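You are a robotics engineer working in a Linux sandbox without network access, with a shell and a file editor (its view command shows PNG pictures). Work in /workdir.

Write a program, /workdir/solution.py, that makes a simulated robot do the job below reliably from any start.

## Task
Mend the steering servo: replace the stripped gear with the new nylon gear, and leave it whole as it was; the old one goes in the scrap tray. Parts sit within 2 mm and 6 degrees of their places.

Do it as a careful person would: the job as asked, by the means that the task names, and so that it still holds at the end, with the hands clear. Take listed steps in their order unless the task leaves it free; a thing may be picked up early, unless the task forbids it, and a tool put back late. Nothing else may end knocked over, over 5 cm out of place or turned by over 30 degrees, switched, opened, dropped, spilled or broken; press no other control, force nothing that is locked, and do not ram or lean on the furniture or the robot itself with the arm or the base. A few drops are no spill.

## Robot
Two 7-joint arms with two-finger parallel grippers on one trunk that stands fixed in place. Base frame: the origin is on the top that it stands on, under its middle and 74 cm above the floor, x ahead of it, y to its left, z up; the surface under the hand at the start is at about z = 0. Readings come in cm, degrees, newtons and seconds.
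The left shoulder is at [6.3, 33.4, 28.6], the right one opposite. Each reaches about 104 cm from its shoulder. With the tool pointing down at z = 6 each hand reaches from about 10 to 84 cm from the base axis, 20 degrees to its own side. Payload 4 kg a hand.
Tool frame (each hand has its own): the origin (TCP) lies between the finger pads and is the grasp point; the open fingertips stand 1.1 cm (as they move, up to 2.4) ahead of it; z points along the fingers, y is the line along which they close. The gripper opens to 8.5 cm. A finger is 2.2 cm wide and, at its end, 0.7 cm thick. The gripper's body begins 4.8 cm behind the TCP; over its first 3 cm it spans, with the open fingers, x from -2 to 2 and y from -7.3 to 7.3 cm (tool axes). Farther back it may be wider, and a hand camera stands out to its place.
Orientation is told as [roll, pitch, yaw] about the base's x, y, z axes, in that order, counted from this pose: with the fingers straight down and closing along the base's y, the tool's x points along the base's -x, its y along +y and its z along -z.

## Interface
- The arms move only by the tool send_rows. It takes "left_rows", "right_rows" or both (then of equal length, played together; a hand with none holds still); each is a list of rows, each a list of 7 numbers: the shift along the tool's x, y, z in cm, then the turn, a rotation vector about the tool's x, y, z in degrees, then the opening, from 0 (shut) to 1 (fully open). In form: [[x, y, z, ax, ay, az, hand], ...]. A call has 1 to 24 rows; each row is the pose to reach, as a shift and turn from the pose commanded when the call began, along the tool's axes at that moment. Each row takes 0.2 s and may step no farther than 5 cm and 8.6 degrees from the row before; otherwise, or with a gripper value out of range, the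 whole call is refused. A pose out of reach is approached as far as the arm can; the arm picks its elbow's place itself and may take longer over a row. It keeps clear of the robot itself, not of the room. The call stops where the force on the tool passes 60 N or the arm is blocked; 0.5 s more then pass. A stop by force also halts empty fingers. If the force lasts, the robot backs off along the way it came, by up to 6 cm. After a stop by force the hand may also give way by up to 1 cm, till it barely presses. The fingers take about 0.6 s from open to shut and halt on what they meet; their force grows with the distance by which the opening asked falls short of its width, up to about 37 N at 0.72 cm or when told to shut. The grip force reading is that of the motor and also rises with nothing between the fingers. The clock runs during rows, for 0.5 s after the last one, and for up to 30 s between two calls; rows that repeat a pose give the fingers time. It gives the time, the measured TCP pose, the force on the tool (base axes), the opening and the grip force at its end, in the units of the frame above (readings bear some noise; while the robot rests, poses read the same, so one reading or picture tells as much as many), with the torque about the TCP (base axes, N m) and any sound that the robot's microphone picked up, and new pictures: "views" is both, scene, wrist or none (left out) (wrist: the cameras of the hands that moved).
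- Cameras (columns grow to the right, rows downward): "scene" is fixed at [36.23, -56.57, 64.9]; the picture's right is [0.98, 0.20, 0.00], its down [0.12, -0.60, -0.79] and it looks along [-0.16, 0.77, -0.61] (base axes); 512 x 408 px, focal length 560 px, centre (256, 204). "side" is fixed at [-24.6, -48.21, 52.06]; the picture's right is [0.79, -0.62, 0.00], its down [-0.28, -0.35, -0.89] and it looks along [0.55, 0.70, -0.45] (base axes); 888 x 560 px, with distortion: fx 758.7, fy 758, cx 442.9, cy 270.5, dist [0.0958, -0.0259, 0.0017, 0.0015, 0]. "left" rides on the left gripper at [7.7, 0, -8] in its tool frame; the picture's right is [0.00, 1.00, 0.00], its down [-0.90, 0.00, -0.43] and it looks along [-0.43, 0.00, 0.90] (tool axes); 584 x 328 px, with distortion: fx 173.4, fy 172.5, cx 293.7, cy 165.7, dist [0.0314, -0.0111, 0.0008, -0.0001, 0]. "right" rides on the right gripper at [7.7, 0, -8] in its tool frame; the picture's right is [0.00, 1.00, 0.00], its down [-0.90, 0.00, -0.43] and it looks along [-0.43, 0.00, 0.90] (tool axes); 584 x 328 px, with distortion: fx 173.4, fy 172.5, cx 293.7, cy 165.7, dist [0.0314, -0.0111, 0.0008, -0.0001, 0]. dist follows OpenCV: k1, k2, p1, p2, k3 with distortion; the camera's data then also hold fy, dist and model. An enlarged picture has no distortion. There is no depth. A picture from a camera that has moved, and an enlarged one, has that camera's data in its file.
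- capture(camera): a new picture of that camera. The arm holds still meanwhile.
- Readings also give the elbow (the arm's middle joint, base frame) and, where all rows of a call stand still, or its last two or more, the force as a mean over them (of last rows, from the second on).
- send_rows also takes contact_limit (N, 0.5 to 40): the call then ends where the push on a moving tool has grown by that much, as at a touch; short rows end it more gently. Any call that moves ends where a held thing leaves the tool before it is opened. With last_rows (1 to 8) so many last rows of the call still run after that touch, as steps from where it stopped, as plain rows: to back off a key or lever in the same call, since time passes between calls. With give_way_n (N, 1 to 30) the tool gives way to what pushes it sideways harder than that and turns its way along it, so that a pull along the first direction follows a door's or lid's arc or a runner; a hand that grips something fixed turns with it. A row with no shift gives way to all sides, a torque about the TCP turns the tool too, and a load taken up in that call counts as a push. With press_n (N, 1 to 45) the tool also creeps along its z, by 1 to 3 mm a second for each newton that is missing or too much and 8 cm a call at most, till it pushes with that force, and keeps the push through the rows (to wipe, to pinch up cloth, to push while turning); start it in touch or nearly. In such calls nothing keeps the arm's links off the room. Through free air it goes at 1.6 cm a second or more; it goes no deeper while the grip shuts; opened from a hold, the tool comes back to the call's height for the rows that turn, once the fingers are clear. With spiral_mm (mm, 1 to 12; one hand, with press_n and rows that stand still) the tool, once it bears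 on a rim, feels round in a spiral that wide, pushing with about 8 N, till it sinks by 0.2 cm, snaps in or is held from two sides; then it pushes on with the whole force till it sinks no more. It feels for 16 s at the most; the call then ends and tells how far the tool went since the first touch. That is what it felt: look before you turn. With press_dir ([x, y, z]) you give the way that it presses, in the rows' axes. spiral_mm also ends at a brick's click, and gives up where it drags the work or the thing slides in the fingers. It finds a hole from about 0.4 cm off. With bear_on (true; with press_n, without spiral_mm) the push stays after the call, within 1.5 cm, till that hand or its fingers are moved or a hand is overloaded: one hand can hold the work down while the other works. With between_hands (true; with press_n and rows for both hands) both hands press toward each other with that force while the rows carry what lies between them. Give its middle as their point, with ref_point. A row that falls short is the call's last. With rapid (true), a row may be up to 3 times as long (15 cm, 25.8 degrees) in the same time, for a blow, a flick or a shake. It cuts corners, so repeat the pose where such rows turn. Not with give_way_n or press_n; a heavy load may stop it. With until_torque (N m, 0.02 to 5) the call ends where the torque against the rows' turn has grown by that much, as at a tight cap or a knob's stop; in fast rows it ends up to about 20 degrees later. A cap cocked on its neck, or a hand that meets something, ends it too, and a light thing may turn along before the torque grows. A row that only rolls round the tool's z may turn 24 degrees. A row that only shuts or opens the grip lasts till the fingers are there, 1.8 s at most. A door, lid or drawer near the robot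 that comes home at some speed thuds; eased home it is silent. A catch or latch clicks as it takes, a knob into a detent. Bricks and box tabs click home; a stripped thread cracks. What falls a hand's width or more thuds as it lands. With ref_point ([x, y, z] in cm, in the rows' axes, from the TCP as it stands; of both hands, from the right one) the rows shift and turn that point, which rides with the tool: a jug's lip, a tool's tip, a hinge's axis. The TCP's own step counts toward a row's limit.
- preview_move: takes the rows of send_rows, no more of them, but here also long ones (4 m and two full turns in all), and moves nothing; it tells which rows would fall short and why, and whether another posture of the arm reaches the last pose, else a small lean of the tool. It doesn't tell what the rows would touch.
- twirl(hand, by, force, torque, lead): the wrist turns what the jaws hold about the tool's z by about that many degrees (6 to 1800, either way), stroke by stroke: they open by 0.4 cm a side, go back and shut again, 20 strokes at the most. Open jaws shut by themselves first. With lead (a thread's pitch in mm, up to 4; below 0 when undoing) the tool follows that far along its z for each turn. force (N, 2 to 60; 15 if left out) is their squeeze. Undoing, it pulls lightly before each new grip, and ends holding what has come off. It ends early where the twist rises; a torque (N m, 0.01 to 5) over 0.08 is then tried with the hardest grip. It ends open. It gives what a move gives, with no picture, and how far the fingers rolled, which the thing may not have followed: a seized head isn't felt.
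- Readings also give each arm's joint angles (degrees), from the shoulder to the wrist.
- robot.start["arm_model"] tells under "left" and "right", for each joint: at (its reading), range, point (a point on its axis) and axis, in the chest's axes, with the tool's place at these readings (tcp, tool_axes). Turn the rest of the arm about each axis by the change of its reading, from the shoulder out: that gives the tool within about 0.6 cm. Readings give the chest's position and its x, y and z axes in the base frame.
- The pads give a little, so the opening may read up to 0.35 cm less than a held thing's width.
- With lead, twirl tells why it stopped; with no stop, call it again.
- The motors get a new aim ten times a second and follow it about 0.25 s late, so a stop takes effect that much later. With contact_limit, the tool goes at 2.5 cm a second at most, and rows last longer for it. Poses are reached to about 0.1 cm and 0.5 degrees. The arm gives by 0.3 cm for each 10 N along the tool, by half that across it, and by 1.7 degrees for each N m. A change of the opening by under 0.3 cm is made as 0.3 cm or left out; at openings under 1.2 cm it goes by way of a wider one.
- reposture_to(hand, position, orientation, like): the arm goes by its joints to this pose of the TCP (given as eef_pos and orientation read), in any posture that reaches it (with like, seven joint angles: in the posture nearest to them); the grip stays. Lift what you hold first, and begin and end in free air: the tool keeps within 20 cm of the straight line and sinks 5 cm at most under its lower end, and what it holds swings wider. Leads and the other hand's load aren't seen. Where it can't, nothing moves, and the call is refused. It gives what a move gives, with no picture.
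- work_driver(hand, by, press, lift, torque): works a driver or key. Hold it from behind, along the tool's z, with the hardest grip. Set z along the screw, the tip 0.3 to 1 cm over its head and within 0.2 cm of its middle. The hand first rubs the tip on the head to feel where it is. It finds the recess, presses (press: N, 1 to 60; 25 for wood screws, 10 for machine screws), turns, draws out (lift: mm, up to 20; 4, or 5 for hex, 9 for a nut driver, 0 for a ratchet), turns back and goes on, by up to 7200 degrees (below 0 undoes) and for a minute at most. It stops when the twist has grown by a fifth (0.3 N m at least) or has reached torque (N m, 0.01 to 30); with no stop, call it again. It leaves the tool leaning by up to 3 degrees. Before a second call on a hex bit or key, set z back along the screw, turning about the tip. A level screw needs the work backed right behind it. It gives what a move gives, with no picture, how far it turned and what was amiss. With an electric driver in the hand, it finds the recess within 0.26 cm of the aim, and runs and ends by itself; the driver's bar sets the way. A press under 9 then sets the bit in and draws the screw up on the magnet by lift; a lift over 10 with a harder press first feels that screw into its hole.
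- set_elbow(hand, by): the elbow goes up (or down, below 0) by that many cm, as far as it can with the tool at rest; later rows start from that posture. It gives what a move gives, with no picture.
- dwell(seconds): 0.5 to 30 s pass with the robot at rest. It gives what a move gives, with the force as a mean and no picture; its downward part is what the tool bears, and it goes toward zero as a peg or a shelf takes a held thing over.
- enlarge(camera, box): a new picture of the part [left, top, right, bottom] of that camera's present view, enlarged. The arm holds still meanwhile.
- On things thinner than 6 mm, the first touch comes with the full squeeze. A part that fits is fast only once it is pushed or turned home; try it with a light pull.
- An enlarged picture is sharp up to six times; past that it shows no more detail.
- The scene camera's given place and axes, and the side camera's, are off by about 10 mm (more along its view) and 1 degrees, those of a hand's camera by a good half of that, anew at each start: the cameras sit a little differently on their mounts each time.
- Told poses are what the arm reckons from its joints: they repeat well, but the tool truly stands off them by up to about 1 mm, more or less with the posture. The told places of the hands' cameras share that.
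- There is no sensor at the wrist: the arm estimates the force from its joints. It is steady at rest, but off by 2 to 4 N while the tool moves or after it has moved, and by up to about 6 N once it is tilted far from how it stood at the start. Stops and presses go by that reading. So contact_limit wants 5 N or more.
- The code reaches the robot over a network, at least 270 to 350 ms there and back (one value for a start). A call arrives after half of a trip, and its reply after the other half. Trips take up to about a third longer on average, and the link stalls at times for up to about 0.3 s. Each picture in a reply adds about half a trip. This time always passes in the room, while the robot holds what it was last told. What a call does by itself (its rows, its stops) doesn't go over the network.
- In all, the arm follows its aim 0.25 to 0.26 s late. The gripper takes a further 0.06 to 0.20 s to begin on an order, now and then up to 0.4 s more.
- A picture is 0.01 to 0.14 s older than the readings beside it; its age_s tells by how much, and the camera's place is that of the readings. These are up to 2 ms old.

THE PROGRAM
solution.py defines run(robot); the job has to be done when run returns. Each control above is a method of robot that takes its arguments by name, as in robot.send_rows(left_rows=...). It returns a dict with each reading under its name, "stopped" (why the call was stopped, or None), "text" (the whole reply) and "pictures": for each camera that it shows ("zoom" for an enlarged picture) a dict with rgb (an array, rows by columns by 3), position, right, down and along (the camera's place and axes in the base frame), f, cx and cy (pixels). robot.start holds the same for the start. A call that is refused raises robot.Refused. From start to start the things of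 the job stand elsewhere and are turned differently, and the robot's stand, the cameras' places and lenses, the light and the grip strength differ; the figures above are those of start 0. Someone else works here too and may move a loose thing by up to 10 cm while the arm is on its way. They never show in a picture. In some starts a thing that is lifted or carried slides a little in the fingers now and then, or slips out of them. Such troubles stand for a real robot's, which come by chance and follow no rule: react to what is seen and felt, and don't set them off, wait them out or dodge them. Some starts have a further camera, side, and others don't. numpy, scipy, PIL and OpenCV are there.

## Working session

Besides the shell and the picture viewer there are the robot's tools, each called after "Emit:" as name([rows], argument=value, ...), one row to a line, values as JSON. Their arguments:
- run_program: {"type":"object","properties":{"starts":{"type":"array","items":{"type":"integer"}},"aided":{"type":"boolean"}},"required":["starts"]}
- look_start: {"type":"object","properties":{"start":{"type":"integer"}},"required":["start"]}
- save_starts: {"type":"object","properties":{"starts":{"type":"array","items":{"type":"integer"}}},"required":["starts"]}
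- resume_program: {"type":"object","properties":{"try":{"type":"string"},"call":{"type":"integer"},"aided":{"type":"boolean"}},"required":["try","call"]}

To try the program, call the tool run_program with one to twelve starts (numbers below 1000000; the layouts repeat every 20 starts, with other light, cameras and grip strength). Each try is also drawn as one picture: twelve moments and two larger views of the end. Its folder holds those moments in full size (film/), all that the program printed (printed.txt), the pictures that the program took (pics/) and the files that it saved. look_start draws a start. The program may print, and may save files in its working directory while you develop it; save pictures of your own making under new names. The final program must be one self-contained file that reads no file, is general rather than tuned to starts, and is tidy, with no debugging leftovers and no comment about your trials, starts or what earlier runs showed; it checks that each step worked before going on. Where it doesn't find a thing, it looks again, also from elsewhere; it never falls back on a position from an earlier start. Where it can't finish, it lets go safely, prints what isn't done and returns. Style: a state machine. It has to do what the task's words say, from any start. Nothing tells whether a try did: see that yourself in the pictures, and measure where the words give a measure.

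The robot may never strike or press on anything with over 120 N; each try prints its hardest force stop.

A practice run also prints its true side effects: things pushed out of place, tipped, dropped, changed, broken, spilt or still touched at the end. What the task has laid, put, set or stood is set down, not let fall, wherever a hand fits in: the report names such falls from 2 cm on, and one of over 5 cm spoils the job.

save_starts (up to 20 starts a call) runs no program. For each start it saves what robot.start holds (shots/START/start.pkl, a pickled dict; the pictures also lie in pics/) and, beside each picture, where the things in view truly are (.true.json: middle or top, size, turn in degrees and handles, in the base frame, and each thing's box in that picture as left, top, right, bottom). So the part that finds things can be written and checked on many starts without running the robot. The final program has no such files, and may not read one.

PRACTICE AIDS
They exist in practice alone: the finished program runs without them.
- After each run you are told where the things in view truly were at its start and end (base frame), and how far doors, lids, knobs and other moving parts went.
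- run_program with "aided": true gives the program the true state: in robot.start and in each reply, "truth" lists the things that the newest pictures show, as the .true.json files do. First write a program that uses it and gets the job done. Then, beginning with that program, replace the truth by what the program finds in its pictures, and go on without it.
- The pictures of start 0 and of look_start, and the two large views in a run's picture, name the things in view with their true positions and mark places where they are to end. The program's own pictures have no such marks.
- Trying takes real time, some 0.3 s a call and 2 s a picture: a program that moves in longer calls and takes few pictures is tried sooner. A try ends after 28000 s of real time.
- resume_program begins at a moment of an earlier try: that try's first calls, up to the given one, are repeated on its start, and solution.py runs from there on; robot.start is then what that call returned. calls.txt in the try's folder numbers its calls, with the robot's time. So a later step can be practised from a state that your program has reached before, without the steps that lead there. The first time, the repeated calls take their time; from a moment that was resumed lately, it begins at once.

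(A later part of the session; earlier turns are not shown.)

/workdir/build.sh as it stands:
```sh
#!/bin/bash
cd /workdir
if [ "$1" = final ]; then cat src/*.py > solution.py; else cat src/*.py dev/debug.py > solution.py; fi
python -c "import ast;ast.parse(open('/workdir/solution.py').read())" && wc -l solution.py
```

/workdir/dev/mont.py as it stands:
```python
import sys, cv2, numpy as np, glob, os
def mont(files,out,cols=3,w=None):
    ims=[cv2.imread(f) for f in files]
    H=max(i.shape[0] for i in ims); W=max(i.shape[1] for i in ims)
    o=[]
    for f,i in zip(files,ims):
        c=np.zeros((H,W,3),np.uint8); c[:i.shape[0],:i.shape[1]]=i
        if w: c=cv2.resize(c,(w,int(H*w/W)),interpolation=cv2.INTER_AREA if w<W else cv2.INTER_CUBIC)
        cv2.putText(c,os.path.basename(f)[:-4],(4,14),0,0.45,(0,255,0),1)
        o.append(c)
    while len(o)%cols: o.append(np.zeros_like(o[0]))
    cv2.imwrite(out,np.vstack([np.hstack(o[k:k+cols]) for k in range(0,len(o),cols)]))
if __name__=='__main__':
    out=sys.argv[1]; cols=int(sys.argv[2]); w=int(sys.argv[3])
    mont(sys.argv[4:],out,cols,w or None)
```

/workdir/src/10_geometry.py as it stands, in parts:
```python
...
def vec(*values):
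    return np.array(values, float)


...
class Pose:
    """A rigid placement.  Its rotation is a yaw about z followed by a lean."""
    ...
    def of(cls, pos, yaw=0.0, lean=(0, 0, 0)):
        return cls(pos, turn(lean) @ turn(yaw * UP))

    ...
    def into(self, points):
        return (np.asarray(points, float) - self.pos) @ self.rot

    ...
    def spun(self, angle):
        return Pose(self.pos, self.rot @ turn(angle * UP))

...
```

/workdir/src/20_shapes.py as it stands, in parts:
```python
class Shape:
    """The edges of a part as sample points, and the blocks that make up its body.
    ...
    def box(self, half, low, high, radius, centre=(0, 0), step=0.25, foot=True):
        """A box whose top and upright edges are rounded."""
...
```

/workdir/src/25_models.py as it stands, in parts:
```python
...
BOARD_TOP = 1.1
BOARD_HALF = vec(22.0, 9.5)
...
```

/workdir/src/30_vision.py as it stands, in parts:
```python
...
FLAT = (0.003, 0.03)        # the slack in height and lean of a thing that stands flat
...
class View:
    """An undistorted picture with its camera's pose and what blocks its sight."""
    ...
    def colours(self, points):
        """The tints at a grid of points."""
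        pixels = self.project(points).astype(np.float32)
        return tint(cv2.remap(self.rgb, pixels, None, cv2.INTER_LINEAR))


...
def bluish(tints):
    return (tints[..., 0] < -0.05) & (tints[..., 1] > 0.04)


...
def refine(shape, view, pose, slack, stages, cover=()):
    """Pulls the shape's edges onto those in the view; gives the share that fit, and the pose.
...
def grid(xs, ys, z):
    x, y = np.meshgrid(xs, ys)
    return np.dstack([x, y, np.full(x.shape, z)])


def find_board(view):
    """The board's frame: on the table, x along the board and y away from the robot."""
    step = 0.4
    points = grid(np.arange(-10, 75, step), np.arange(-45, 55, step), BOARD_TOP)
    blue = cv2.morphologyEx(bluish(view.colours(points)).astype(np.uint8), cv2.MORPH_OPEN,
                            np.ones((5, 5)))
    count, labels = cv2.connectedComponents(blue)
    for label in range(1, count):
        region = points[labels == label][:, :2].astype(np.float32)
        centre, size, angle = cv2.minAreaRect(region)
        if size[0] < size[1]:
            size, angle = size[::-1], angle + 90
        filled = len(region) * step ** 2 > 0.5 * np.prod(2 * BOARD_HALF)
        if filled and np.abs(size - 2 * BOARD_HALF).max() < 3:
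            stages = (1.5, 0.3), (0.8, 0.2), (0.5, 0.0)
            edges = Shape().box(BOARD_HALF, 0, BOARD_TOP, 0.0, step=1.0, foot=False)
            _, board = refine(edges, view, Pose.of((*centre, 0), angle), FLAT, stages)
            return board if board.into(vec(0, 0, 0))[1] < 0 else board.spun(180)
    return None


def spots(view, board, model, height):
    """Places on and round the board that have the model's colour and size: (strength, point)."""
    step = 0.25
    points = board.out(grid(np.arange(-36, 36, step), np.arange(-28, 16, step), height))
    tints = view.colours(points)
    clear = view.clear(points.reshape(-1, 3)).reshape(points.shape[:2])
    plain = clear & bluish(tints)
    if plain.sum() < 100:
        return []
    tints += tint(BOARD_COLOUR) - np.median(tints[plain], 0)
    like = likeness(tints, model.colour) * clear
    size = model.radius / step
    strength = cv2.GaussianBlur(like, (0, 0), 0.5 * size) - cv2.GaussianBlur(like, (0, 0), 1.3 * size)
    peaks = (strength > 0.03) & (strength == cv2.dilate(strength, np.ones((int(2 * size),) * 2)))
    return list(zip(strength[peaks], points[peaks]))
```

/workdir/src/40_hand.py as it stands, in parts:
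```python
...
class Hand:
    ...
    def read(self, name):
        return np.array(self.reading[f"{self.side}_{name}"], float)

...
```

```bash
cd /workdir && cat src/60_machine.py dev/debug.py dev/o1.py
```

```text
# ---------------------------------------------------------------------------
# The job
# ---------------------------------------------------------------------------

SURE_FIT = 0.42             # the share of a model's edges that must show in a picture
LOOK_HEIGHT = 20.0
OVERVIEW_HEIGHT = 28.0
REST_HEIGHT = 45.0
MOST_SETBACKS = 25
MOST_STATES = 400


class State(Enum):
    SURVEY = auto()         # find the board, and move the other hand out of the way
    CHOOSE = auto()         # decide what comes next
    SEARCH = auto()         # find a thing whose place is not known
    CALIBRATE = auto()      # learn how the camera sits on the working hand
    PLAN = auto()           # choose the hand, the grasp and the place to go
    APPROACH = auto()       # go over the part and measure it
    GRASP = auto()          # take it and draw it free
    CARRY = auto()          # bring it over its place and measure that
    SET = auto()            # lower it till it is seated, and let go
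    CHECK = auto()          # see that it is where it should be
    INSPECT = auto()        # look over the finished work
    RECOVER = auto()        # get clear after a setback
    FINISH = auto()         # let go, withdraw and report
    DONE = auto()


class Stuck(Exception):
    """The job cannot go on."""


class Repair:
    def __init__(self, robot):
        self.robot = robot
        self.bench = Bench()
        self.hand, self.other = Hand(robot, "right"), Hand(robot, "left")
        self.part = self.host = self.way = None     # what goes where (no host: the board), and how
        self.handled = set()
        self.swapped = False

    def run(self):
        state, setbacks, count = State.SURVEY, 0, 0
        while state is not State.DONE:
            count += 1
            try:
                if state is State.CHOOSE and (setbacks > MOST_SETBACKS or count > MOST_STATES):
                    raise Stuck("too many attempts")
                state = getattr(self, state.name.lower())()
            except (Setback, self.robot.Refused) as setback:
                print(f"{state.name}: {setback}")
                setbacks += 1
                state = State.RECOVER
            except Stuck as reason:
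                print(f"{state.name}: {reason}")
                state = State.FINISH

    # -- the states

    def survey(self):
        pictures = self.robot.start["pictures"]
        views = [View(pictures[name]) for name in ("right", "left", "scene", "side") if name in pictures]
        self.bench.board = next(filter(None, map(find_board, views)), None)
        for azimuth in (50, 30, 70):
            if not self.bench.board:
                point = at_height(self.hand.shoulder + 42 * heading(azimuth), REST_HEIGHT)
                self.hand.travel(Pose.of(point, azimuth - 120), REST_HEIGHT)
                self.bench.board = find_board(self.hand.look())
        if not self.bench.board:
            raise Stuck("the repair board is nowhere to be seen")
        self.rest(self.other)
        return State.CHOOSE

    def choose(self):
        if self.bench.servo.pose and not self.hand.calibrated:
            return State.CALIBRATE
        if self.bench.lost():
            return State.SEARCH
        if not self.holding():
            self.part, self.host = self.bench.next_step()
        return State.PLAN if self.part else State.INSPECT

    def search(self):
        bench, thing = self.bench, self.bench.lost()[0]
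        if thing.last_seen is not None and self.find_at(thing, thing.last_seen):
            return State.CHOOSE
        model = bench.appearance(thing)
        stations = (4, -3, None), (14, -6, 70), (-10, -4, -70), (18, -8, -70), (0, -8, 70), (-18, -6, 0)
        for x, y, twist in stations:
            self.stand(bench.board.out((x, y, 0)), OVERVIEW_HEIGHT, twist)
            view = self.hand.look()
            bench.board = find_board(view) or bench.board
            places = spots(view, bench.board, model, BOARD_TOP + 0.6 * model.height)
            for _, point in sorted(places, key=lambda place: -bench.promise(thing, *place))[:3]:
                if self.find_at(thing, point):
                    return State.CHOOSE
        raise Stuck(f"the {thing.name} is nowhere to be seen")

    def calibrate(self):
        hand, servo = self.hand, self.bench.servo
        model, sightings, misfit = self.bench.appearance(servo), [], 0.0
        first = np.copysign(110, hand.twist(hand.aim))
        for count, twist in enumerate(np.linspace(first, -first, 5)):
            self.stand(servo.pose.pos, TRAVEL_HEIGHT + 6 * (count % 2), twist)
            view = hand.look(servo.middle, model.radius + 2)
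            guesses = [servo.pose.spun(spin) for spin in (0, -3, 3)]
            share, pose = locate(model, view, guesses, 2.0, (1.0, 1.5))
            if share > SURE_FIT:
                sightings.append((Match(model.detail, pose, view, 0.05, 0.015), pose))
                hand.mount, pose, misfit = solve_mount(sightings)
                servo.put(pose)
        if len(sightings) < 4 or misfit > 0.15:
            hand.mount = Pose()
            servo.lose()
            raise Setback(f"the views of the {hand.side} camera do not agree")
        hand.calibrated = True
        return State.CHOOSE

    def plan(self):
        bench, held = self.bench, self.holding()
        self.way = bench.plan(self.hand, self.part, self.host, [self.hand])
        if not self.way and self.host and (held or self.swapped or self.host is bench.peg):
            self.host = None
            self.way = bench.plan(self.hand, self.part, None, [self.hand, self.other])
        if self.way:
            return State.CARRY if held else State.APPROACH
        if held:
            raise Stuck(f"there is no place for the {self.part.name}")
        self.rest(self.hand)
        self.hand, self.other, self.swapped = self.other, self.hand, True
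        self.hand.barred = []
        return State.CHOOSE

    def approach(self):
        hand, part = self.hand, self.part
        planned = part.pose
        self.go(self.grasp_pose(), TRAVEL_HEIGHT)
        hand.jaws(part.handling.width + JAW_PLAY)
        if part.host:
            self.measure(part.host)
        self.measure(part)
        if not differ(part.pose, planned) and self.grasp_pose().pos[2] < TRAVEL_HEIGHT - 7:
            hand.move(self.grasp_pose().shifted(4 * UP))
            self.measure(part)
        return State.CHOOSE if differ(part.pose, planned) else State.GRASP

    def grasp(self):
        hand, part = self.hand, self.part
        goal, width = self.grasp_pose(), part.handling.width
        hand.move(goal.shifted(2.5 * UP), 1.0)
        if hand.sink(2.5, 0.3) and hand.pose.pos[2] > goal.pos[2] + 0.15:
            raise Setback(f"the fingers met something on their way to the {part.name}")
        hand.jaws(width - 1.0)
        self.handled.add(part)
        if abs(hand.opening - width) > 0.25:
            part.lose()
            raise Setback(f"the fingers did not close on the {part.name}")
        part.put(part.pose, hand)
        hand.rise(goal.pos[2] + part.handling.entry + 0.4, 0.25)
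        hand.rise(TRAVEL_HEIGHT, 1.5)
        return State.CARRY

    def carry(self):
        hand, planned = self.hand, self.berth_pose()
        self.keep_hold()
        goal = self.set_pose()
        self.go(goal @ Pose((self.part.model.radius - 1.2, 0, 0)), TRAVEL_HEIGHT)
        self.keep_hold()
        if self.host:
            self.measure(self.host)
        else:
            self.see_room(planned.pos)
        self.measure(self.part)
        sure = not differ(self.berth_pose(), planned) and not differ(self.set_pose(), goal, 1.0, 5.0)
        return State.SET if sure else State.CHOOSE

    def set(self):
        hand, part, bench = self.hand, self.part, self.bench
        entries = {bench.servo: part.handling.entry, bench.peg: PEG_ENTRY, bench.tray: 2.2}
        hover = entries.get(self.host, 0.3) + 0.6
        planned = self.set_pose()
        hand.move(planned.shifted(hover * UP), 1.5)
        self.keep_hold()
        self.measure(part)
        goal = self.set_pose()
        if differ(goal, planned):
            raise Setback(f"the {part.name} slid in the fingers")
        hand.move(goal.shifted(hover * UP), 0.3)
        hand.sink(hover + 0.6, 0.12)
        self.keep_hold()
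        if self.host is bench.servo and part.handling.snaps and hand.pose.pos[2] < goal.pos[2] + 1.0:
            self.snap_home()
        gap = hand.pose.pos[2] - goal.pos[2]
        if gap > (0.2 if self.host in (bench.servo, bench.peg) else 0.6):
            raise Setback(f"the {part.name} stopped {gap:.1f} cm short of its place")
        part.put(self.berth_pose(), self.host)
        hand.jaws(part.handling.width + JAW_PLAY)
        hand.rise(hand.aim.pos[2] + 2.5, 0.6)
        return State.CHECK

    def check(self):
        self.hand.rise(TRAVEL_HEIGHT)
        if self.host:
            self.measure(self.host)
        self.measure(self.part)
        if self.host and self.part.host is not self.host:
            raise Setback(f"the {self.part.name} is not where it should be")
        self.swapped = False
        return State.CHOOSE

    def inspect(self):
        bench = self.bench
        self.hand.jaws(FULL_OPENING)
        for things in ((bench.tray, bench.stripped), (bench.servo, bench.cover, bench.horn)):
            self.stand(things[0].pose.pos, TRAVEL_HEIGHT + 2)
            for thing in things:
                self.measure(thing)
        return State.CHOOSE if bench.next_step()[0] else State.FINISH

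    def recover(self):
        hand = self.hand
        if not self.holding():
            hand.jaws(max(hand.asked, hand.opening + JAW_PLAY * (hand.opening > hand.asked + 0.3)))
        hand.aim = hand.pose
        hand.send(hand.route(hand.aim, hand.aim.shifted(max(TRAVEL_HEIGHT - hand.aim.pos[2], 1) * UP), 0.5))
        return State.CHOOSE if self.bench.board else State.FINISH

    def finish(self):
        hand = self.hand
        if self.holding():
            self.put_aside()
        hand.send(hand.route(hand.aim, Pose(at_height(hand.aim.pos, max(hand.aim.pos[2], OVERVIEW_HEIGHT)),
                                            hand.aim.rot), 2.0))
        undone = [f"the {part.name} is not in the {host.name}" for part, host in self.bench.ends()
                  if part.host is not host]
        print("Not done: " + "; ".join(undone) if undone else "The servo is mended.")
        return State.DONE

    # -- moving

    def grasp_pose(self):
        return self.part.pose @ self.way.grasp

    def berth_pose(self):
        return self.host.pose @ self.way.berth if self.host else self.way.berth

    def set_pose(self):
        return self.berth_pose() @ self.part.place.inverse()

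    def go(self, pose, height):
        """Brings the hand over the pose, to that height."""
        goal = Pose(at_height(pose.pos, height), pose.rot)
        try:
            self.hand.travel(goal, max(self.hand.aim.pos[2], height))
        except Setback:
            self.hand.barred.append(pose)
            raise

    def stand(self, point, height, twist=None):
        """Brings the hand over the point, or as near as it can get, for a look."""
        hand, options = self.hand, []
        twist = hand.twist(hand.aim) if twist is None else twist
        points = hand_points(FULL_OPENING)
        for offset in (vec(0, 0, 0), *(7 * heading(np.arange(0, 360, 60)))):
            place = at_height(point + offset, height)
            for roll in (twist, *range(-120, 121, 30)):
                pose = Pose.of(place, bearing(place - hand.shoulder) + roll - 180)
                cost = hand.strain(pose) + self.bench.crowding(pose.out(points), [self.part])
                options.append((cost + norm(offset) / 4 + abs(roll - twist) / 60, pose))
        for cost, pose in sorted(options, key=lambda option: option[0]):
            if cost < HOPELESS and hand.reaches(pose, hand.aim.pos[2]):
                self.go(pose, height)
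                return True
        return False

    def rest(self, hand):
        """Lifts the hand and swings it away from the board, clear of the wall."""
        board, options = self.bench.board, []
        hand.rise(REST_HEIGHT)
        twist, points = np.clip(hand.twist(hand.aim), -120, 120), hand_points(FULL_OPENING)
        for azimuth in range(-75, 76, 15):
            place = at_height(hand.shoulder + 25 * heading(azimuth), REST_HEIGHT)
            pose = Pose.of(place, azimuth + twist - 180)
            room = [self.bench.room(step.out(points)) for step in hand.route(hand.aim, pose, 5.0, 20.0)]
            if min(room) > min(room[0], 4.0) - 1.0 and room[-1] > 3.0:
                options.append((Block(BOARD_HALF, 0, 100).distance(board.into(place)), pose))
        for _, pose in sorted(options, key=lambda option: -option[0]):
            if hand.reaches(pose, REST_HEIGHT):
                return hand.move(pose)

    def holding(self):
        """Whether the part is in the hand; one that has left it is lost."""
        part = self.part
        if part and part.host is self.hand and self.hand.opening < part.handling.width - 0.4:
            part.lose()
        return bool(part) and part.host is self.hand

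    def keep_hold(self):
        if not self.holding():
            raise Setback(f"the {self.part.name} left the fingers")

    def snap_home(self):
        hand = self.hand
        for force in (22, 32):
            hand.press(force)
            if hand.heard("click"):
                break
        hand.press(2, rows=4)

    def put_aside(self):
        """Sets the part down, on a free spot of the board if there is one in reach."""
        hand = self.hand
        self.host, self.way = None, self.bench.plan(hand, self.part, None, [hand])
        if self.way:
            self.go(self.set_pose(), TRAVEL_HEIGHT)
        hand.sink(hand.aim.pos[2], 0.3)
        self.part.lose()
        hand.jaws(hand.opening + JAW_PLAY)

    # -- looking

    def fit(self, thing, view, guesses, radius):
        """Fits the thing to the view and notes its place; says whether it was there."""
        bench, held = self.bench, thing.host is self.hand
        model = bench.appearance(thing)
        cover = bench.solids(guesses[0].pos, [thing, *(bench.seated() if thing is bench.servo else ())])
        flat = thing in (bench.servo, bench.peg) and self.hand.calibrated
        share, pose = locate(model, view, guesses, radius, FLAT if flat else FREE, cover)
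        if share < SURE_FIT or bench.mistaken(thing, view, pose):
            return False
        if held:
            thing.put(pose, self.hand)
            return True
        level = bench.level(thing, pose) if thing.handling else None
        if level is not None:
            upright = Pose.of(pose.pos, pose.yaw)
            middle = thing.handling.grip * UP
            upright = upright.shifted(pose.out(middle) - upright.out(middle))
            upright = view.slid(upright, pose.out(middle), level)
            _, pose = refine(model.detail, view, upright, FLAT, FINE_STAGES, cover)
        bench.settle(thing, pose)
        if thing.host is bench.servo and thing not in self.handled and model.round:
            thing.home = Pose.of(thing.handling.seat, thing.place.yaw)
            bench.nylon.home = bench.stripped.home
        return True

    def measure(self, thing):
        """Looks closely at a thing, where it is believed to be."""
        pose, middle = thing.pose, thing.middle
        view = self.hand.look(middle, thing.model.radius + 1.0)
        if self.fit(thing, view, [pose], 0.6):
            return
        if thing.host is self.hand:
            hinge, grip = self.hand.pose.rot[:, 1], pose.out(thing.handling.grip * UP)
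            guesses = [pose.swung(angle * hinge, grip).shifted(drop * UP)
                       for angle in range(-48, 49, 8) for drop in (0, -0.5)]
            if not self.fit(thing, view, guesses, 1.5):
                raise Setback(f"the {thing.name} cannot be made out in the fingers")
        elif not self.fit(thing, view, self.bench.lying(thing, view, middle), 2.0):
            thing.lose()
            raise Setback(f"the {thing.name} is not where it was")

    def find_at(self, thing, point):
        if not self.stand(point, LOOK_HEIGHT):
            return False
        view = self.hand.look(point, thing.model.radius + 3.0)
        return self.fit(thing, view, self.bench.lying(thing, view, point), 2.5)

    def see_room(self, spot):
        """Makes sure that nothing has come to lie where the part is to be set down."""
        bench, reach = self.bench, self.part.model.radius + 1.0
        view = self.hand.look(spot, reach + 1.0)
        view.cover = [*view.cover, *bench.solids(spot)]
        steps = np.arange(-reach, reach, 0.2)
        points = grid(spot[0] + steps, spot[1] + steps, BOARD_TOP)
        shown = view.clear(points.reshape(-1, 3)).reshape(points.shape[:2])
        shown &= norm(points - spot) < reach - 0.3
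        if (~bluish(view.colours(points)))[shown].sum() * 0.2 ** 2 > 1.0:
            bench.spoilt_spots.append(spot)
            raise Setback("the spot on the board is not free")


def differ(pose, other, distance=0.4, angle=4.0):
    return norm(pose.pos - other.pos) > distance or pose.angle_to(other) > angle


def run(robot):
    Repair(robot).run()


# ---- development hooks (not part of the final program)
import time as _time, pickle as _pickle
np.set_printoptions(precision=2, suppress=True, linewidth=200)
_N = [0]; _J = [None]
def _p(pose): return 'None' if pose is None else '%s yaw %.1f tilt %.1f' % (pose.pos, pose.yaw, pose.tilt)
def _draw(model, pose, view, cover, text):
    im = view.rgb.copy()
    if pose is not None:
        p, d, idx = model.detail.seen(pose, view, cover); m = Match(model.detail, pose, view, 0.04, 0.015, cover)
        ok = set(m.index[np.abs(m.errors(pose)) < 1.2]) if len(m.index) else set()
        if len(p):
            px, n = view.normals(pose.out(p), d @ pose.rot.T)
            for q, nn, i in zip(px, n, idx):
                t = vec(nn[1], -nn[0]) * 1.2
                cv2.line(im, tuple(((q - t) * 16).astype(int)), tuple(((q + t) * 16).astype(int)), (0, 255, 0) if i in ok else (255, 0, 255), 1, cv2.LINE_AA, 4)
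    cv2.putText(im, text, (4, 320), 0, 0.5, (255, 255, 0), 1)
    return im
_locate = locate
def locate(model, view, guesses, radius, slack, cover=()):
    t = _time.process_time(); share, pose = _locate(model, view, guesses, radius, slack, cover); _N[0] += 1
    print('      L%03d n=%d share %.2f %s (%.1fs)' % (_N[0], len(guesses), share, _p(pose), _time.process_time() - t))
    cv2.imwrite('L%03d.jpg' % _N[0], _draw(model, pose, view, cover, '%.2f' % share)[..., ::-1])
    pl = lambda p: (p.pos, p.rot)
    bl = lambda c: [(pl(f), [(b.round, b.half, b.centre) for b in bs]) for f, bs in c]
    b = _J[0].bench
    _pickle.dump(dict(rgb=cv2.imencode('.png', view.rgb)[1], f=view.f, centre=view.centre, pose=pl(view.pose), told=pl(view.told), vcover=bl(view.cover), guesses=[pl(g) for g in guesses], radius=radius, slack=slack, cover=bl(cover), share=share, result=pose and pl(pose),
                      name=next((t.name for t in b.things if t.model is model), 'servo'), seated=[p.name for p in b.seated()], held=_J[0].part.name if _J[0].part and _J[0].part.host is _J[0].hand else None), open('L%03d.pkl' % _N[0], 'wb'))
    return share, pose
_solve = solve_mount
def solve_mount(s):
    r = _solve(s); print('      mount', r[0].pos, turn_vector(r[0].rot), _p(r[1]), 'misfit %.3f' % r[2]); return r
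_send = Hand.send
def _dsend(self, poses, **o):
    r = _send(self, poses, **o); t = self.reading['text']
    extra = [l for l in t.split('\n') if not l.startswith(('t:', 'left_', 'right_', 'chest')) and 'joints allow' not in l]
    F = self.read('contact_force')
    if extra or o or norm(F) > 5 or not r:
        print('      send', o or '', 'at', self.pose.pos, 'err', self.pose.pos - poses[-1].pos, 'F', F, 'w', self.opening, extra or '')
    return r
Hand.send = _dsend
_reaches = Hand.reaches
def _dreach(self, goal, h):
    n = len(self.barred); r = _reaches(self, goal, h)
    if len(self.barred) > n: print('      unreachable', _p(goal))
    return r
Hand.reaches = _dreach
def _wrap_state(name):
    f = getattr(Repair, name)
    def g(self):
        _J[0] = self; t = _time.process_time()
        if name != 'choose': print('%6.1f %s %s %s -> %s' % (self.hand.reading['t'], name.upper(), self.hand.side, self.bench.lost()[0].name if name == 'search' else self.part and self.part.name, self.host and self.host.name))
        r = f(self)
        if name == 'survey': print('      board', _p(self.bench.board), 'rest', _p(self.other.pose))
        if name == 'plan' and self.way: print('      grasp', _p(self.grasp_pose()), 'berth', _p(self.berth_pose()), 'goal', _p(self.berth_pose() @ self.way.grasp), '(%.1fs)' % (_time.process_time() - t))
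        return r
    setattr(Repair, name, g)
for _s in State:
    if _s is not State.DONE: _wrap_state(_s.name.lower())
_fit = Repair.fit
def _dfit(self, thing, view, guesses, radius):
    r = _fit(self, thing, view, guesses, radius)
    if r and thing.host: print('         %s in %s: %s' % (thing.name, getattr(thing.host, 'name', 'hand'), _p(thing.place)), thing.place.lean if thing.host is self.hand else '')
    return r
Repair.fit = _dfit
import glob,pickle,json
exec(''.join(open(f).read() for f in sorted(glob.glob('../src/*.py'))))
np.set_printoptions(precision=1,suppress=True,linewidth=200)
B=Bench()
for k in range(20):
    s=pickle.load(open(f'../shots/{k}/start.pkl','rb')); T={}
    for cam in s['pictures']:
        for t in json.load(open(f'../shots/{k}/pics/000_{cam}.true.json'))['things']:
            if 'centre' in t: T[t['name']]=t
    o=[]
    for cam in ('right','left','scene','side'):
        if cam not in s['pictures']: continue
        b=find_board(View(s['pictures'][cam]))
        o.append(cam+' '+('None' if b is None else '%s %.1f'%((b.pos-T['repair board']['centre'])[:2],wrap(b.yaw-T['repair board']['yaw']))))
    print(k,o)
```

```bash
cd /workdir && python - <<'E'
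import re
p='src/30_vision.py'; s=open(p).read()
old=s[s.index('def find_board(view):'):s.index('def spots(')]
new='''def find_board(view):
    """The share of the board's edges that show, and its frame: x along it, y away from the robot."""
    step, best = 0.4, (0.0, None)
    points = grid(np.arange(-10, 75, step), np.arange(-45, 55, step), BOARD_TOP)
    blue = bluish(view.colours(points)).astype(np.uint8)
    count, labels = cv2.connectedComponents(cv2.morphologyEx(blue, cv2.MORPH_OPEN, np.ones((5, 5))))
    edges = Shape().box(BOARD_HALF, 0, BOARD_TOP, 0.0, step=1.0, foot=False)
    for label in range(1, count):
        region = points[labels == label][:, :2].astype(np.float32)
        centre, size, angle = cv2.minAreaRect(region)
        if size[0] < size[1]:
            size, angle = size[::-1], angle + 90
        filled = len(region) * step ** 2 > 0.5 * np.prod(2 * BOARD_HALF)
        if filled and np.abs(size - 2 * BOARD_HALF).max() < 3:
            stages = (1.5, 0.3), (0.8, 0.2), (0.5, 0.0)
            share, board = refine(edges, view, Pose.of((*centre, 0), angle), FLAT, stages)
            if share > best[0]:
                best = share, board if board.into(vec(0, 0, 0))[1] < 0 else board.spun(180)
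    return best


'''
open(p,'w').write(s.replace(old,new))
p='dev/o1.py'; s=open(p).read()
s=s.replace("b=find_board(View(s['pictures'][cam]))","sh,b=find_board(View(s['pictures'][cam]))").replace("'%s %.1f'%(","'%.2f %s %.1f'%(sh,")
open(p,'w').write(s)
E
cd dev && python o1.py
```

```text
0 ['right None', 'left None', 'scene 0.82 [-0.   0.2] 0.3', 'side 0.60 [-1.2 -1.2] -0.2']
1 ['right 0.88 [0.3 0.6] 1.3', 'left None', 'scene None', 'side None']
2 ['right 0.78 [ 0.2 -0.5] 0.1', 'left None', 'scene 0.48 [ 2.7 -0.7] -1.3', 'side None']
3 ['right None', 'left None', 'scene 0.91 [0.7 1.5] 0.6', 'side None']
4 ['right None', 'left None', 'scene None', 'side None']
5 ['right None', 'left None', 'scene None', 'side 0.24 [0.8 0.9] 1.3']
6 ['right 0.85 [-0.7  0.3] 0.3', 'left 0.64 [0.6 0.6] 0.8', 'scene 0.78 [0.6 1. ] 0.5', 'side 0.33 [ 1.2 -0.1] 19.5']
7 ['right 0.72 [0.8 0.5] -0.9', 'left 0.77 [0.9 0.9] -0.2', 'scene 0.61 [-1.6 -1.1] 0.3', 'side 0.49 [-0.6  0.1] 0.3']
8 ['right 0.78 [0.2 0.4] 0.6', 'left None', 'scene 0.85 [-0.3  0.2] -0.2', 'side 0.62 [-1.  -0.9] -0.7']
9 ['right 0.91 [0.2 0.1] 0.5', 'left None', 'scene 0.74 [-0.4  1.1] 0.0', 'side 0.84 [ 0.3 -0.8] 0.3']
10 ['right 0.49 [0.9 1.3] 0.5', 'left None', 'scene None', 'side None']
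11 ['right 0.45 [-0.6 -0. ] -0.7', 'left 0.61 [0.2 0.3] -1.1', 'scene None', 'side 0.78 [0.4 0.4] -0.1']
12 ['right 0.89 [-0.9  0.1] -0.4', 'left None', 'scene 0.48 [ 0.6 -0.2] -0.9', 'side None']
13 ['right 0.32 [4.1 0.1] -12.5', 'left 0.43 [4.1 1.6] -12.8', 'scene None', 'side 0.79 [-0.2 -2.3] -0.2']
14 ['right None', 'left None', 'scene 0.43 [1.1 1.2] -0.1', 'side 0.52 [1.  0.3] -1.1']
15 ['right 0.75 [0.4 0.9] -0.2', 'left None', 'scene 0.75 [-0.6 -2.5] -1.4', 'side None']
16 ['right 0.88 [0.  0.1] 0.2', 'left 0.46 [ 0.7 -0.7] -0.1', 'scene 0.79 [0.3 0.7] 0.3', 'side None']
17 ['right None', 'left 0.86 [-0.4  0.2] -0.5', 'scene None', 'side 0.80 [-0.5 -0.9] 0.7']
18 ['right None', 'left 0.20 [3.1 0.1] 7.8', 'scene 0.64 [-0.  -0.1] 0.7', 'side 0.74 [0.4 0.2] 0.2']
19 ['right 0.79 [0.6 0.3] -0.1', 'left None', 'scene None', 'side None']
```

```bash
cd /workdir && python - <<'E'
p='src/30_vision.py'; s=open(p).read()
s=s.replace('''"""The share of the board's edges that show, and its frame: x along it, y away from the robot."""
    step, best = 0.4, (0.0, None)''','''"""The board's frame: on the table, x along the board and y away from the robot."""
    step = 0.4''')
s=s.replace('''            if share > best[0]:
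                best = share, board if board.into(vec(0, 0, 0))[1] < 0 else board.spun(180)
    return best
''','''            if share > 0.55:
                return board if board.into(vec(0, 0, 0))[1] < 0 else board.spun(180)
    return None
''')
open(p,'w').write(s)
E
./build.sh
```

```text
1558 solution.py
```

Emit:
run_program(starts=[2])

```text
start 2: the program ran to its end; ended at 190 s after 141 calls; force stops 0; side effects: none; picture: runs/010_start2/film.png
truly, at the start (base frame, cm): steering servo middle [39.9, 14.8, 4.2], turned -132.0 degrees; nylon gear middle [30.4, 4.8, 1.9], turned 139.0 degrees; gear cover middle [40.0, 14.9, 6.5], turned -132.0 degrees; blue servo horn middle [38.7, 13.5, 8.5], turned -132.0 degrees; scrap tray top [23.0, -3.4, 1.5], turned -162.0 degrees; leaflet middle [49.5, -11.4, 13.3], turned -137.0 degrees; teal club t-shirt middle [69.5, 43.9, 4.3], its own corners (two of the hem, then the upper outer ends) [[77.9, 53.2, 0.9], [69.2, 41.3, 0.2], [69.0, 58.2, 0.3], [79.7, 45.3, 0.1]], the middle of its top edge [58.3, 36.7, 1.1], 13% lying open; scrap tray middle [23.0, -3.4, 2.4], turned -162.0 degrees; repair board middle [36.0, 10.3, 1.4], turned -129.0 degrees
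truly, at the end (base frame, cm): steering servo middle [39.9, 14.8, 4.2], turned -132.0 degrees; brass gear middle [41.0, 16.0, 6.0], turned -132.0 degrees; nylon gear middle [30.5, 4.9, 1.9], turned 139.0 degrees; output gear middle [38.8, 13.5, 7.1], turned -132.0 degrees; gear cover middle [51.4, 26.7, 2.6], turned 57.0 degrees; blue servo horn middle [47.7, 24.3, 1.8], turned -137.0 degrees; stripped gear middle [39.9, 14.8, 6.3], turned -132.0 degrees; scrap tray top [23.0, -3.4, 1.5], turned -162.0 degrees; repair board middle [36.0, 10.3, 1.4], turned -129.0 degrees; leaflet middle [49.5, -11.4, 13.3], turned -137.0 degrees; scrap tray middle [23.0, -3.4, 2.4], turned -162.0 degrees; teal club t-shirt middle [69.5, 43.9, 4.3], its own corners (two of the hem, then the upper outer ends) [[77.9, 53.2, 0.9], [69.2, 41.3, 0.2], [69.0, 58.2, 0.3], [79.7, 45.3, 0.1]], the middle of its top edge [58.3, 36.7, 1.1], 13% lying open
RY right gear cover -> None
CARRY: the spot on the board is not free
 147.1 RECOVER right gear cover -> None
 149.0 PLAN right gear cover -> None
      grasp [32.54  5.21 15.01] yaw -132.8 tilt 0.4 berth [47.96 19.02  1.1 ] yaw -132.8 tilt 0.0 goal [48.01 19.03  3.89] yaw -132.8 tilt 0.2 (0.0s)
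 149.0 CARRY right gear cover -> None
CARRY: the spot on the board is not free
 152.9 RECOVER right gear cover -> None
 154.8 PLAN right gear cover -> None
      grasp [45.93 16.83 14.99] yaw -132.8 tilt 0.5 berth [33.67  1.64  1.1 ] yaw -72.8 tilt 0.0 goal [33.69  1.69  3.89] yaw -72.8 tilt 0.2 (0.0s)
 154.8 CARRY right gear cover -> None
CARRY: the spot on the board is not free
 159.1 RECOVER right gear cover -> None
 161.2 PLAN right gear cover -> None
      grasp [34.57 -1.23 14.96] yaw -72.6 tilt 0.1 berth [45.33 20.54  1.1 ] yaw -132.6 tilt 0.0 goal [45.38 20.55  3.89] yaw -132.6 tilt 0.2 (0.0s)
 161.2 CARRY right gear cover -> None
      L017 n=1 share 0.77 [43.38 18.22 11.24] yaw -132.6 tilt 1.1 (0.1s)
         gear cover in hand: [-0.01  0.02 -2.72] yaw 0.1 tilt 0.8 [ 0.7  -0.35  0.  ]
 165.5 SET right gear cover -> None
      send  at [45.25 20.49  5.93] err [-0.07 -0.02  1.21] F [-8.8 -9.6 20.5] w 3.48 
      send  at [45.43 20.72  5.52] err [0.11 0.21 0.8 ] F [-10.6 -10.1  29.9] w 3.48 
SET: the right hand did not get where it was sent
 170.3 RECOVER right gear cover -> None
      send  at [45.48 20.64 12.04] err [ 0.05 -0.08 -1.96] F [-0.5 -0.3  0.5] w 3.48 
 174.6 PLAN right gear cover -> None
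      grasp [45.48 20.64 12.04] yaw -132.8 tilt 0.9 berth [45.33 20.54  1.1 ] yaw -132.7 tilt 0.0 goal [45.32 20.51  3.82] yaw -132.8 tilt 0.8 (0.0s)
 174.6 CARRY right gear cover -> None
      L018 n=1 share 0.32 [43.3  18.25 11.24] yaw -130.2 tilt 4.5 (0.1s)
      L019 n=26 share 0.73 [42.63 17.67 12.05] yaw -132.7 tilt 44.4 (0.1s)
         gear cover in hand: [ 0.84 -0.03 -1.88] yaw -0.1 tilt 44.9 [  0.18 -44.85   0.  ]
 177.7 PLAN right gear cover -> None
PLAN: there is no place for the gear cover
 177.7 FINISH right gear cover -> None
      send {'contact_limit': 6.0} at [43.28 18.33  7.44] err [0.05 0.07 7.44] F [-0.9 -1.   4. ] w 3.48 ["stopped in row 5 (right hand): the force on the tool changed by as much as was asked; the commanded pose now lies on the row's line, as far along as the tool got"]
Not done: the stripped gear is not in the scrap tray; the nylon gear is not in the servo; the gear cover is not in the servo; the servo horn is not in the servo
```

```bash
cd /workdir/runs/010_start2 && head -c 9000 printed.txt; ls . pics | head -80
```

```text
   0.0 SURVEY right None -> None
      board [36.23  9.84  0.  ] yaw -128.9 tilt 0.0 rest [12.51 57.64 45.03] yaw 14.9 tilt 0.1
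   0.0 SEARCH right servo -> None
      L001 n=60 share 0.84 [39.94 14.05  1.68] yaw -132.3 tilt 0.8 (0.3s)
  15.1 CALIBRATE right None -> None
      L002 n=3 share 0.88 [39.83 14.1   1.67] yaw -132.4 tilt 0.8 (0.2s)
      mount [ 0.   -0.22  0.46] [0.25 0.54 0.26] [39.8  14.33  1.1 ] yaw -132.3 tilt 0.0 misfit 0.000
      L003 n=3 share 0.79 [39.48 14.52  1.12] yaw -132.1 tilt 0.1 (0.2s)
      mount [ 0.36 -0.25  0.46] [0.36 0.66 0.25] [39.84 14.73  1.1 ] yaw -132.2 tilt 0.0 misfit 0.004
      L004 n=3 share 0.85 [39.8  14.63  1.03] yaw -132.3 tilt 0.2 (0.2s)
      mount [ 0.34 -0.29  0.43] [0.29 0.61 0.22] [39.8  14.71  1.1 ] yaw -132.2 tilt 0.0 misfit 0.015
      L005 n=3 share 0.71 [39.82 14.71  0.93] yaw -132.2 tilt 0.8 (0.2s)
      mount [ 0.34 -0.33  0.4 ] [0.18 0.6  0.23] [39.8  14.71  1.1 ] yaw -132.2 tilt 0.0 misfit 0.015
      L006 n=3 share 0.83 [39.86 14.79  1.  ] yaw -132.5 tilt 0.6 (0.2s)
      mount [ 0.35 -0.34  0.38] [0.15 0.61 0.33] [39.81 14.72  1.1 ] yaw -132.4 tilt 0.0 misfit 0.029
  39.9 SEARCH right scrap tray -> None
      L007 n=30 share 0.75 [22.93 -3.29  0.92] yaw 18.0 tilt 4.5 (0.1s)
  49.4 SEARCH right peg -> None
      L008 n=1 share 0.84 [26.17  3.92  1.1 ] yaw -11.5 tilt 0.0 (0.1s)
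  58.4 SEARCH right nylon gear -> None
      L009 n=32 share 0.89 [30.42  4.7   2.74] yaw 67.8 tilt 179.1 (0.3s)
  66.7 PLAN right servo horn -> None
      grasp [38.67 13.46 10.59] yaw 137.6 tilt 0.0 berth [47.49 23.93  1.1 ] yaw -132.4 tilt 0.0 goal [47.49 23.93  3.8 ] yaw 137.6 tilt 0.0 (1.1s)
  66.7 APPROACH right servo horn -> None
      L010 n=1 share 0.81 [39.82 14.72  1.1 ] yaw -132.6 tilt 0.0 (0.1s)
      L011 n=1 share 0.92 [38.67 13.46  7.92] yaw -132.3 tilt 0.4 (0.1s)
         servo horn in servo: [ 1.69 -0.01  6.79] yaw 0.1 tilt 0.0 
  74.3 GRASP right servo horn -> None
      send {'contact_limit': 6.0} at [38.69 13.5  10.6 ] err [0.02 0.02 0.  ] F [ 0.4 -0.3  1.3] w 3.63 
  84.6 CARRY right servo horn -> None
      L012 n=1 share 0.89 [47.45 23.89 11.38] yaw -132.5 tilt 0.4 (0.1s)
         servo horn in hand: [-0.04  0.13 -2.65] yaw 89.9 tilt 0.7 [ 0.37  0.56 -0.  ]
  88.0 SET right servo horn -> None
      L013 n=1 share 0.90 [47.52 24.01  1.99] yaw -132.5 tilt 0.1 (0.1s)
         servo horn in hand: [-0.06  0.06 -2.64] yaw 89.8 tilt 0.6 [ 0.25  0.51 -0.  ]
      send {'contact_limit': 6.0} at [47.45 23.96  3.76] err [-0.03 -0.02  0.61] F [-1.7 -1.1  1.7] w 2.55 ["stopped in row 13 (right hand): the force on the tool changed by as much as was asked; the commanded pose now lies on the row's line, as far along as the tool got"]
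 100.1 CHECK right servo horn -> None
      L014 n=1 share 0.90 [47.39 23.91  1.04] yaw -132.6 tilt 0.5 (0.1s)
 101.7 PLAN right gear cover -> None
      grasp [39.95 14.86  7.98] yaw -132.6 tilt 0.0 berth [35.9   4.35  1.1 ] yaw -132.6 tilt 0.0 goal [35.9   4.35  3.9 ] yaw -132.6 tilt 0.0 (0.6s)
 101.7 APPROACH right gear cover -> None
      L015 n=1 share 0.77 [39.8  14.72  1.1 ] yaw -132.4 tilt 0.0 (0.1s)
      L016 n=1 share 0.85 [39.93 14.85  5.16] yaw -132.4 tilt 1.2 (0.1s)
         gear cover in servo: [-0.2  -0.01  4.08] yaw -0.0 tilt 0.0 
 109.5 GRASP right gear cover -> None
      send {'contact_limit': 6.0} at [39.93 14.9   7.87] err [ 0.02  0.02 -0.09] F [ 1.  -0.8  1.9] w 4.64 
      send  at [39.91 14.87 12.02] err [-0.   -0.01  0.04] F [-0.3 -1.4  0.1] w 3.48 ['heard: pop']
 122.5 CARRY right gear cover -> None
CARRY: the spot on the board is not free
 124.5 RECOVER right gear cover -> None
 126.5 PLAN right gear cover -> None
      grasp [33.9   2.17 15.01] yaw -132.8 tilt 0.2 berth [31.45 -1.06  1.1 ] yaw -132.8 tilt 0.0 goal [31.5  -1.05  3.89] yaw -132.8 tilt 0.2 (0.1s)
 126.5 CARRY right gear cover -> None
CARRY: the spot on the board is not free
 129.8 RECOVER right gear cover -> None
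 131.7 PLAN right gear cover -> None
      grasp [29.5  -3.27 15.03] yaw -132.8 tilt 0.1 berth [30.35 10.2   1.1 ] yaw -132.8 tilt 0.0 goal [30.4  10.21  3.89] yaw -132.8 tilt 0.2 (0.0s)
 131.7 CARRY right gear cover -> None
CARRY: the spot on the board is not free
 135.2 RECOVER right gear cover -> None
 137.1 PLAN right gear cover -> None
      grasp [28.31  7.97 15.04] yaw -132.8 tilt 0.6 berth [42.1  24.49  1.1 ] yaw -132.8 tilt 0.0 goal [42.15 24.5   3.89] yaw -132.8 tilt 0.2 (0.0s)
 137.1 CARRY right gear cover -> None
CARRY: the spot on the board is not free
 141.1 RECOVER right gear cover -> None
 143.1 PLAN right gear cover -> None
      grasp [40.01 22.31 15.11] yaw -132.8 tilt 0.2 berth [34.53  7.41  1.1 ] yaw -132.8 tilt 0.0 goal [34.58  7.42  3.89] yaw -132.8 tilt 0.2 (0.0s)
 143.1 CARRY right gear cover -> None
CARRY: the spot on the board is not free
 147.1 RECOVER right gear cover -> None
 149.0 PLAN right gear cover -> None
      grasp [32.54  5.21 15.01] yaw -132.8 tilt 0.4 berth [47.96 19.02  1.1 ] yaw -132.8 tilt 0.0 goal [48.01 19.03  3.89] yaw -132.8 tilt 0.2 (0.0s)
 149.0 CARRY right gear cover -> None
CARRY: the spot on the board is not free
 152.9 RECOVER right gear cover -> None
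 154.8 PLAN right gear cover -> None
      grasp [45.93 16.83 14.99] yaw -132.8 tilt 0.5 berth [33.67  1.64  1.1 ] yaw -72.8 tilt 0.0 goal [33.69  1.69  3.89] yaw -72.8 tilt 0.2 (0.0s)
 154.8 CARRY right gear cover -> None
CARRY: the spot on the board is not free
 159.1 RECOVER right gear cover -> None
 161.2 PLAN right gear cover -> None
      grasp [34.57 -1.23 14.96] yaw -72.6 tilt 0.1 berth [45.33 20.54  1.1 ] yaw -132.6 tilt 0.0 goal [45.38 20.55  3.89] yaw -132.6 tilt 0.2 (0.0s)
 161.2 CARRY right gear cover -> None
      L017 n=1 share 0.77 [43.38 18.22 11.24] yaw -132.6 tilt 1.1 (0.1s)
         gear cover in hand: [-0.01  0.02 -2.72] yaw 0.1 tilt 0.8 [ 0.7  -0.35  0.  ]
 165.5 SET right gear cover -> None
      send  at [45.25 20.49  5.93] err [-0.07 -0.02  1.21] F [-8.8 -9.6 20.5] w 3.48 
      send  at [45.43 20.72  5.52] err [0.11 0.21 0.8 ] F [-10.6 -10.1  29.9] w 3.48 
SET: the right hand did not get where it was sent
 170.3 RECOVER right gear cover -> None
      send  at [45.48 20.64 12.04] err [ 0.05 -0.08 -1.96] F [-0.5 -0.3  0.5] w 3.48 
 174.6 PLAN right gear cover -> None
      grasp [45.48 20.64 12.04] yaw -132.8 tilt 0.9 berth [45.33 20.54  1.1 ] yaw -132.7 tilt 0.0 goal [45.32 20.51  3.82] yaw -132.8 tilt 0.8 (0.0s)
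 174.6 CARRY right gear cover -> None
      L018 n=1 share 0.32 [43.3  18.25 11.24] yaw -130.2 tilt 4.5 (0.1s)
      L019 n=26 share 0.73 [42.63 17.67 12.05] yaw -132.7 tilt 44.4 (0.1s)
         gear cover in hand: [ 0.84 -0.03 -1.88] yaw -0.1 tilt 44.9 [  0.18 -44.85   0.  ]
 177.7 PLAN right gear cover -> None
PLAN: there is no place for the gear cover
 177.7 FINISH right gear cover -> None
      send {'contact_limit': 6.0} at [43.28 18.33  7.44] err [0.05 0.07 7.44] F [-0.9 -1.   4. ] w 3.48 ["stopped in row 5 (right hand): the force on the tool changed by as much as was asked; the commanded pose now lies on the row's line, as far along as the tool got"]
Not done: the stripped gear is not in the scrap tray; the nylon gear is not in the servo; the gear cover is not in the servo; the servo horn is not in the servo
.:
L001.jpg
L001.pkl
L002.jpg
L002.pkl
L003.jpg
L003.pkl
L004.jpg
L004.pkl
L005.jpg
L005.pkl
L006.jpg
L006.pkl
L007.jpg
L007.pkl
L008.jpg
L008.pkl
L009.jpg
L009.pkl
L010.jpg
L010.pkl
L011.jpg
L011.pkl
L012.jpg
L012.pkl
L013.jpg
L013.pkl
L014.jpg
L014.pkl
L015.jpg
L015.pkl
L016.jpg
L016.pkl
L017.jpg
L017.pkl
L018.jpg
L018.pkl
L019.jpg
L019.pkl
calls.txt
film
film.png
pics
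printed.txt
solution.py

pics:
000_left.json
000_left.png
000_right.json
000_right.png
000_scene.json
000_scene.png
000_side.json
000_side.png
008_zoom.json
008_zoom.png
013_zoom.json
013_zoom.png
018_zoom.json
018_zoom.png
023_zoom.json
023_zoom.png
028_zoom.json
028_zoom.png
033_zoom.json
033_zoom.png
038_zoom.json
038_zoom.png
042_zoom.json
042_zoom.png
047_zoom.json
047_zoom.png
052_zoom.json
052_zoom.png
057_zoom.json
057_zoom.png
062_zoom.json
062_zoom.png
066_zoom.json
```

View /workdir/runs/010_start2/film.png

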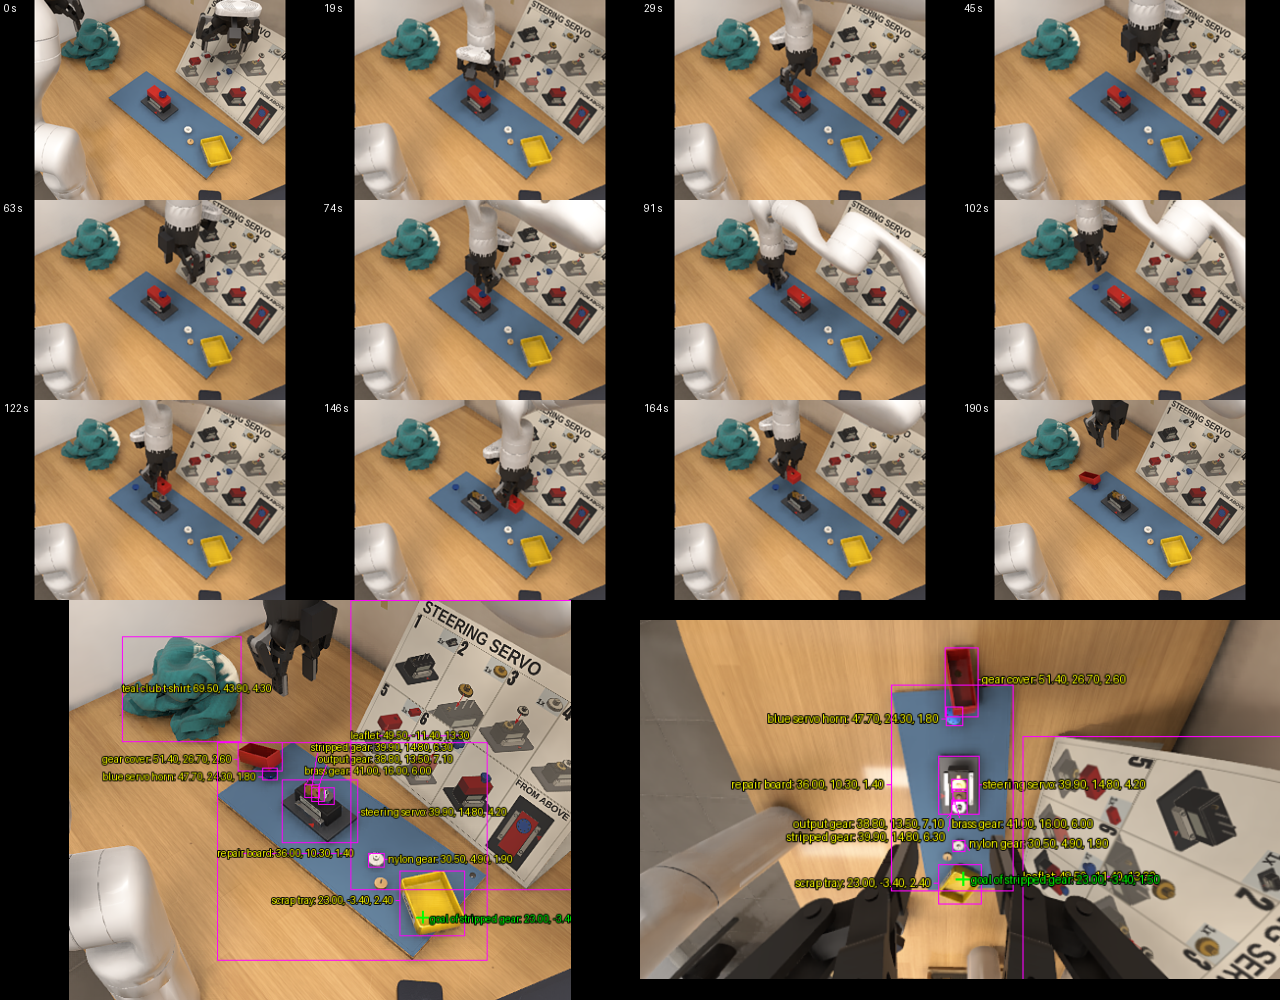

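```bash
cd /workdir/runs/010_start2 && ls pics | grep png | tr '\n' ' '; python ../../dev/mont.py /tmp/m.png 3 480 L007.jpg L008.jpg L009.jpg L011.jpg L012.jpg L016.jpg $(ls pics/*zoom.png | sed -n '18,20p')
```

```text
000_left.png 000_right.png 000_scene.png 000_side.png 008_zoom.png 013_zoom.png 018_zoom.png 023_zoom.png 028_zoom.png 033_zoom.png 038_zoom.png 042_zoom.png 047_zoom.png 052_zoom.png 057_zoom.png 062_zoom.png 066_zoom.png 074_zoom.png 075_zoom.png 085_zoom.png 086_zoom.png 089_zoom.png 096_zoom.png 104_zoom.png 105_zoom.png 114_zoom.png 120_zoom.png 125_zoom.png 131_zoom.png 137_zoom.png 142_zoom.png 148_zoom.png 154_zoom.png 155_zoom.png 163_zoom.png 164_zoom.png 
```

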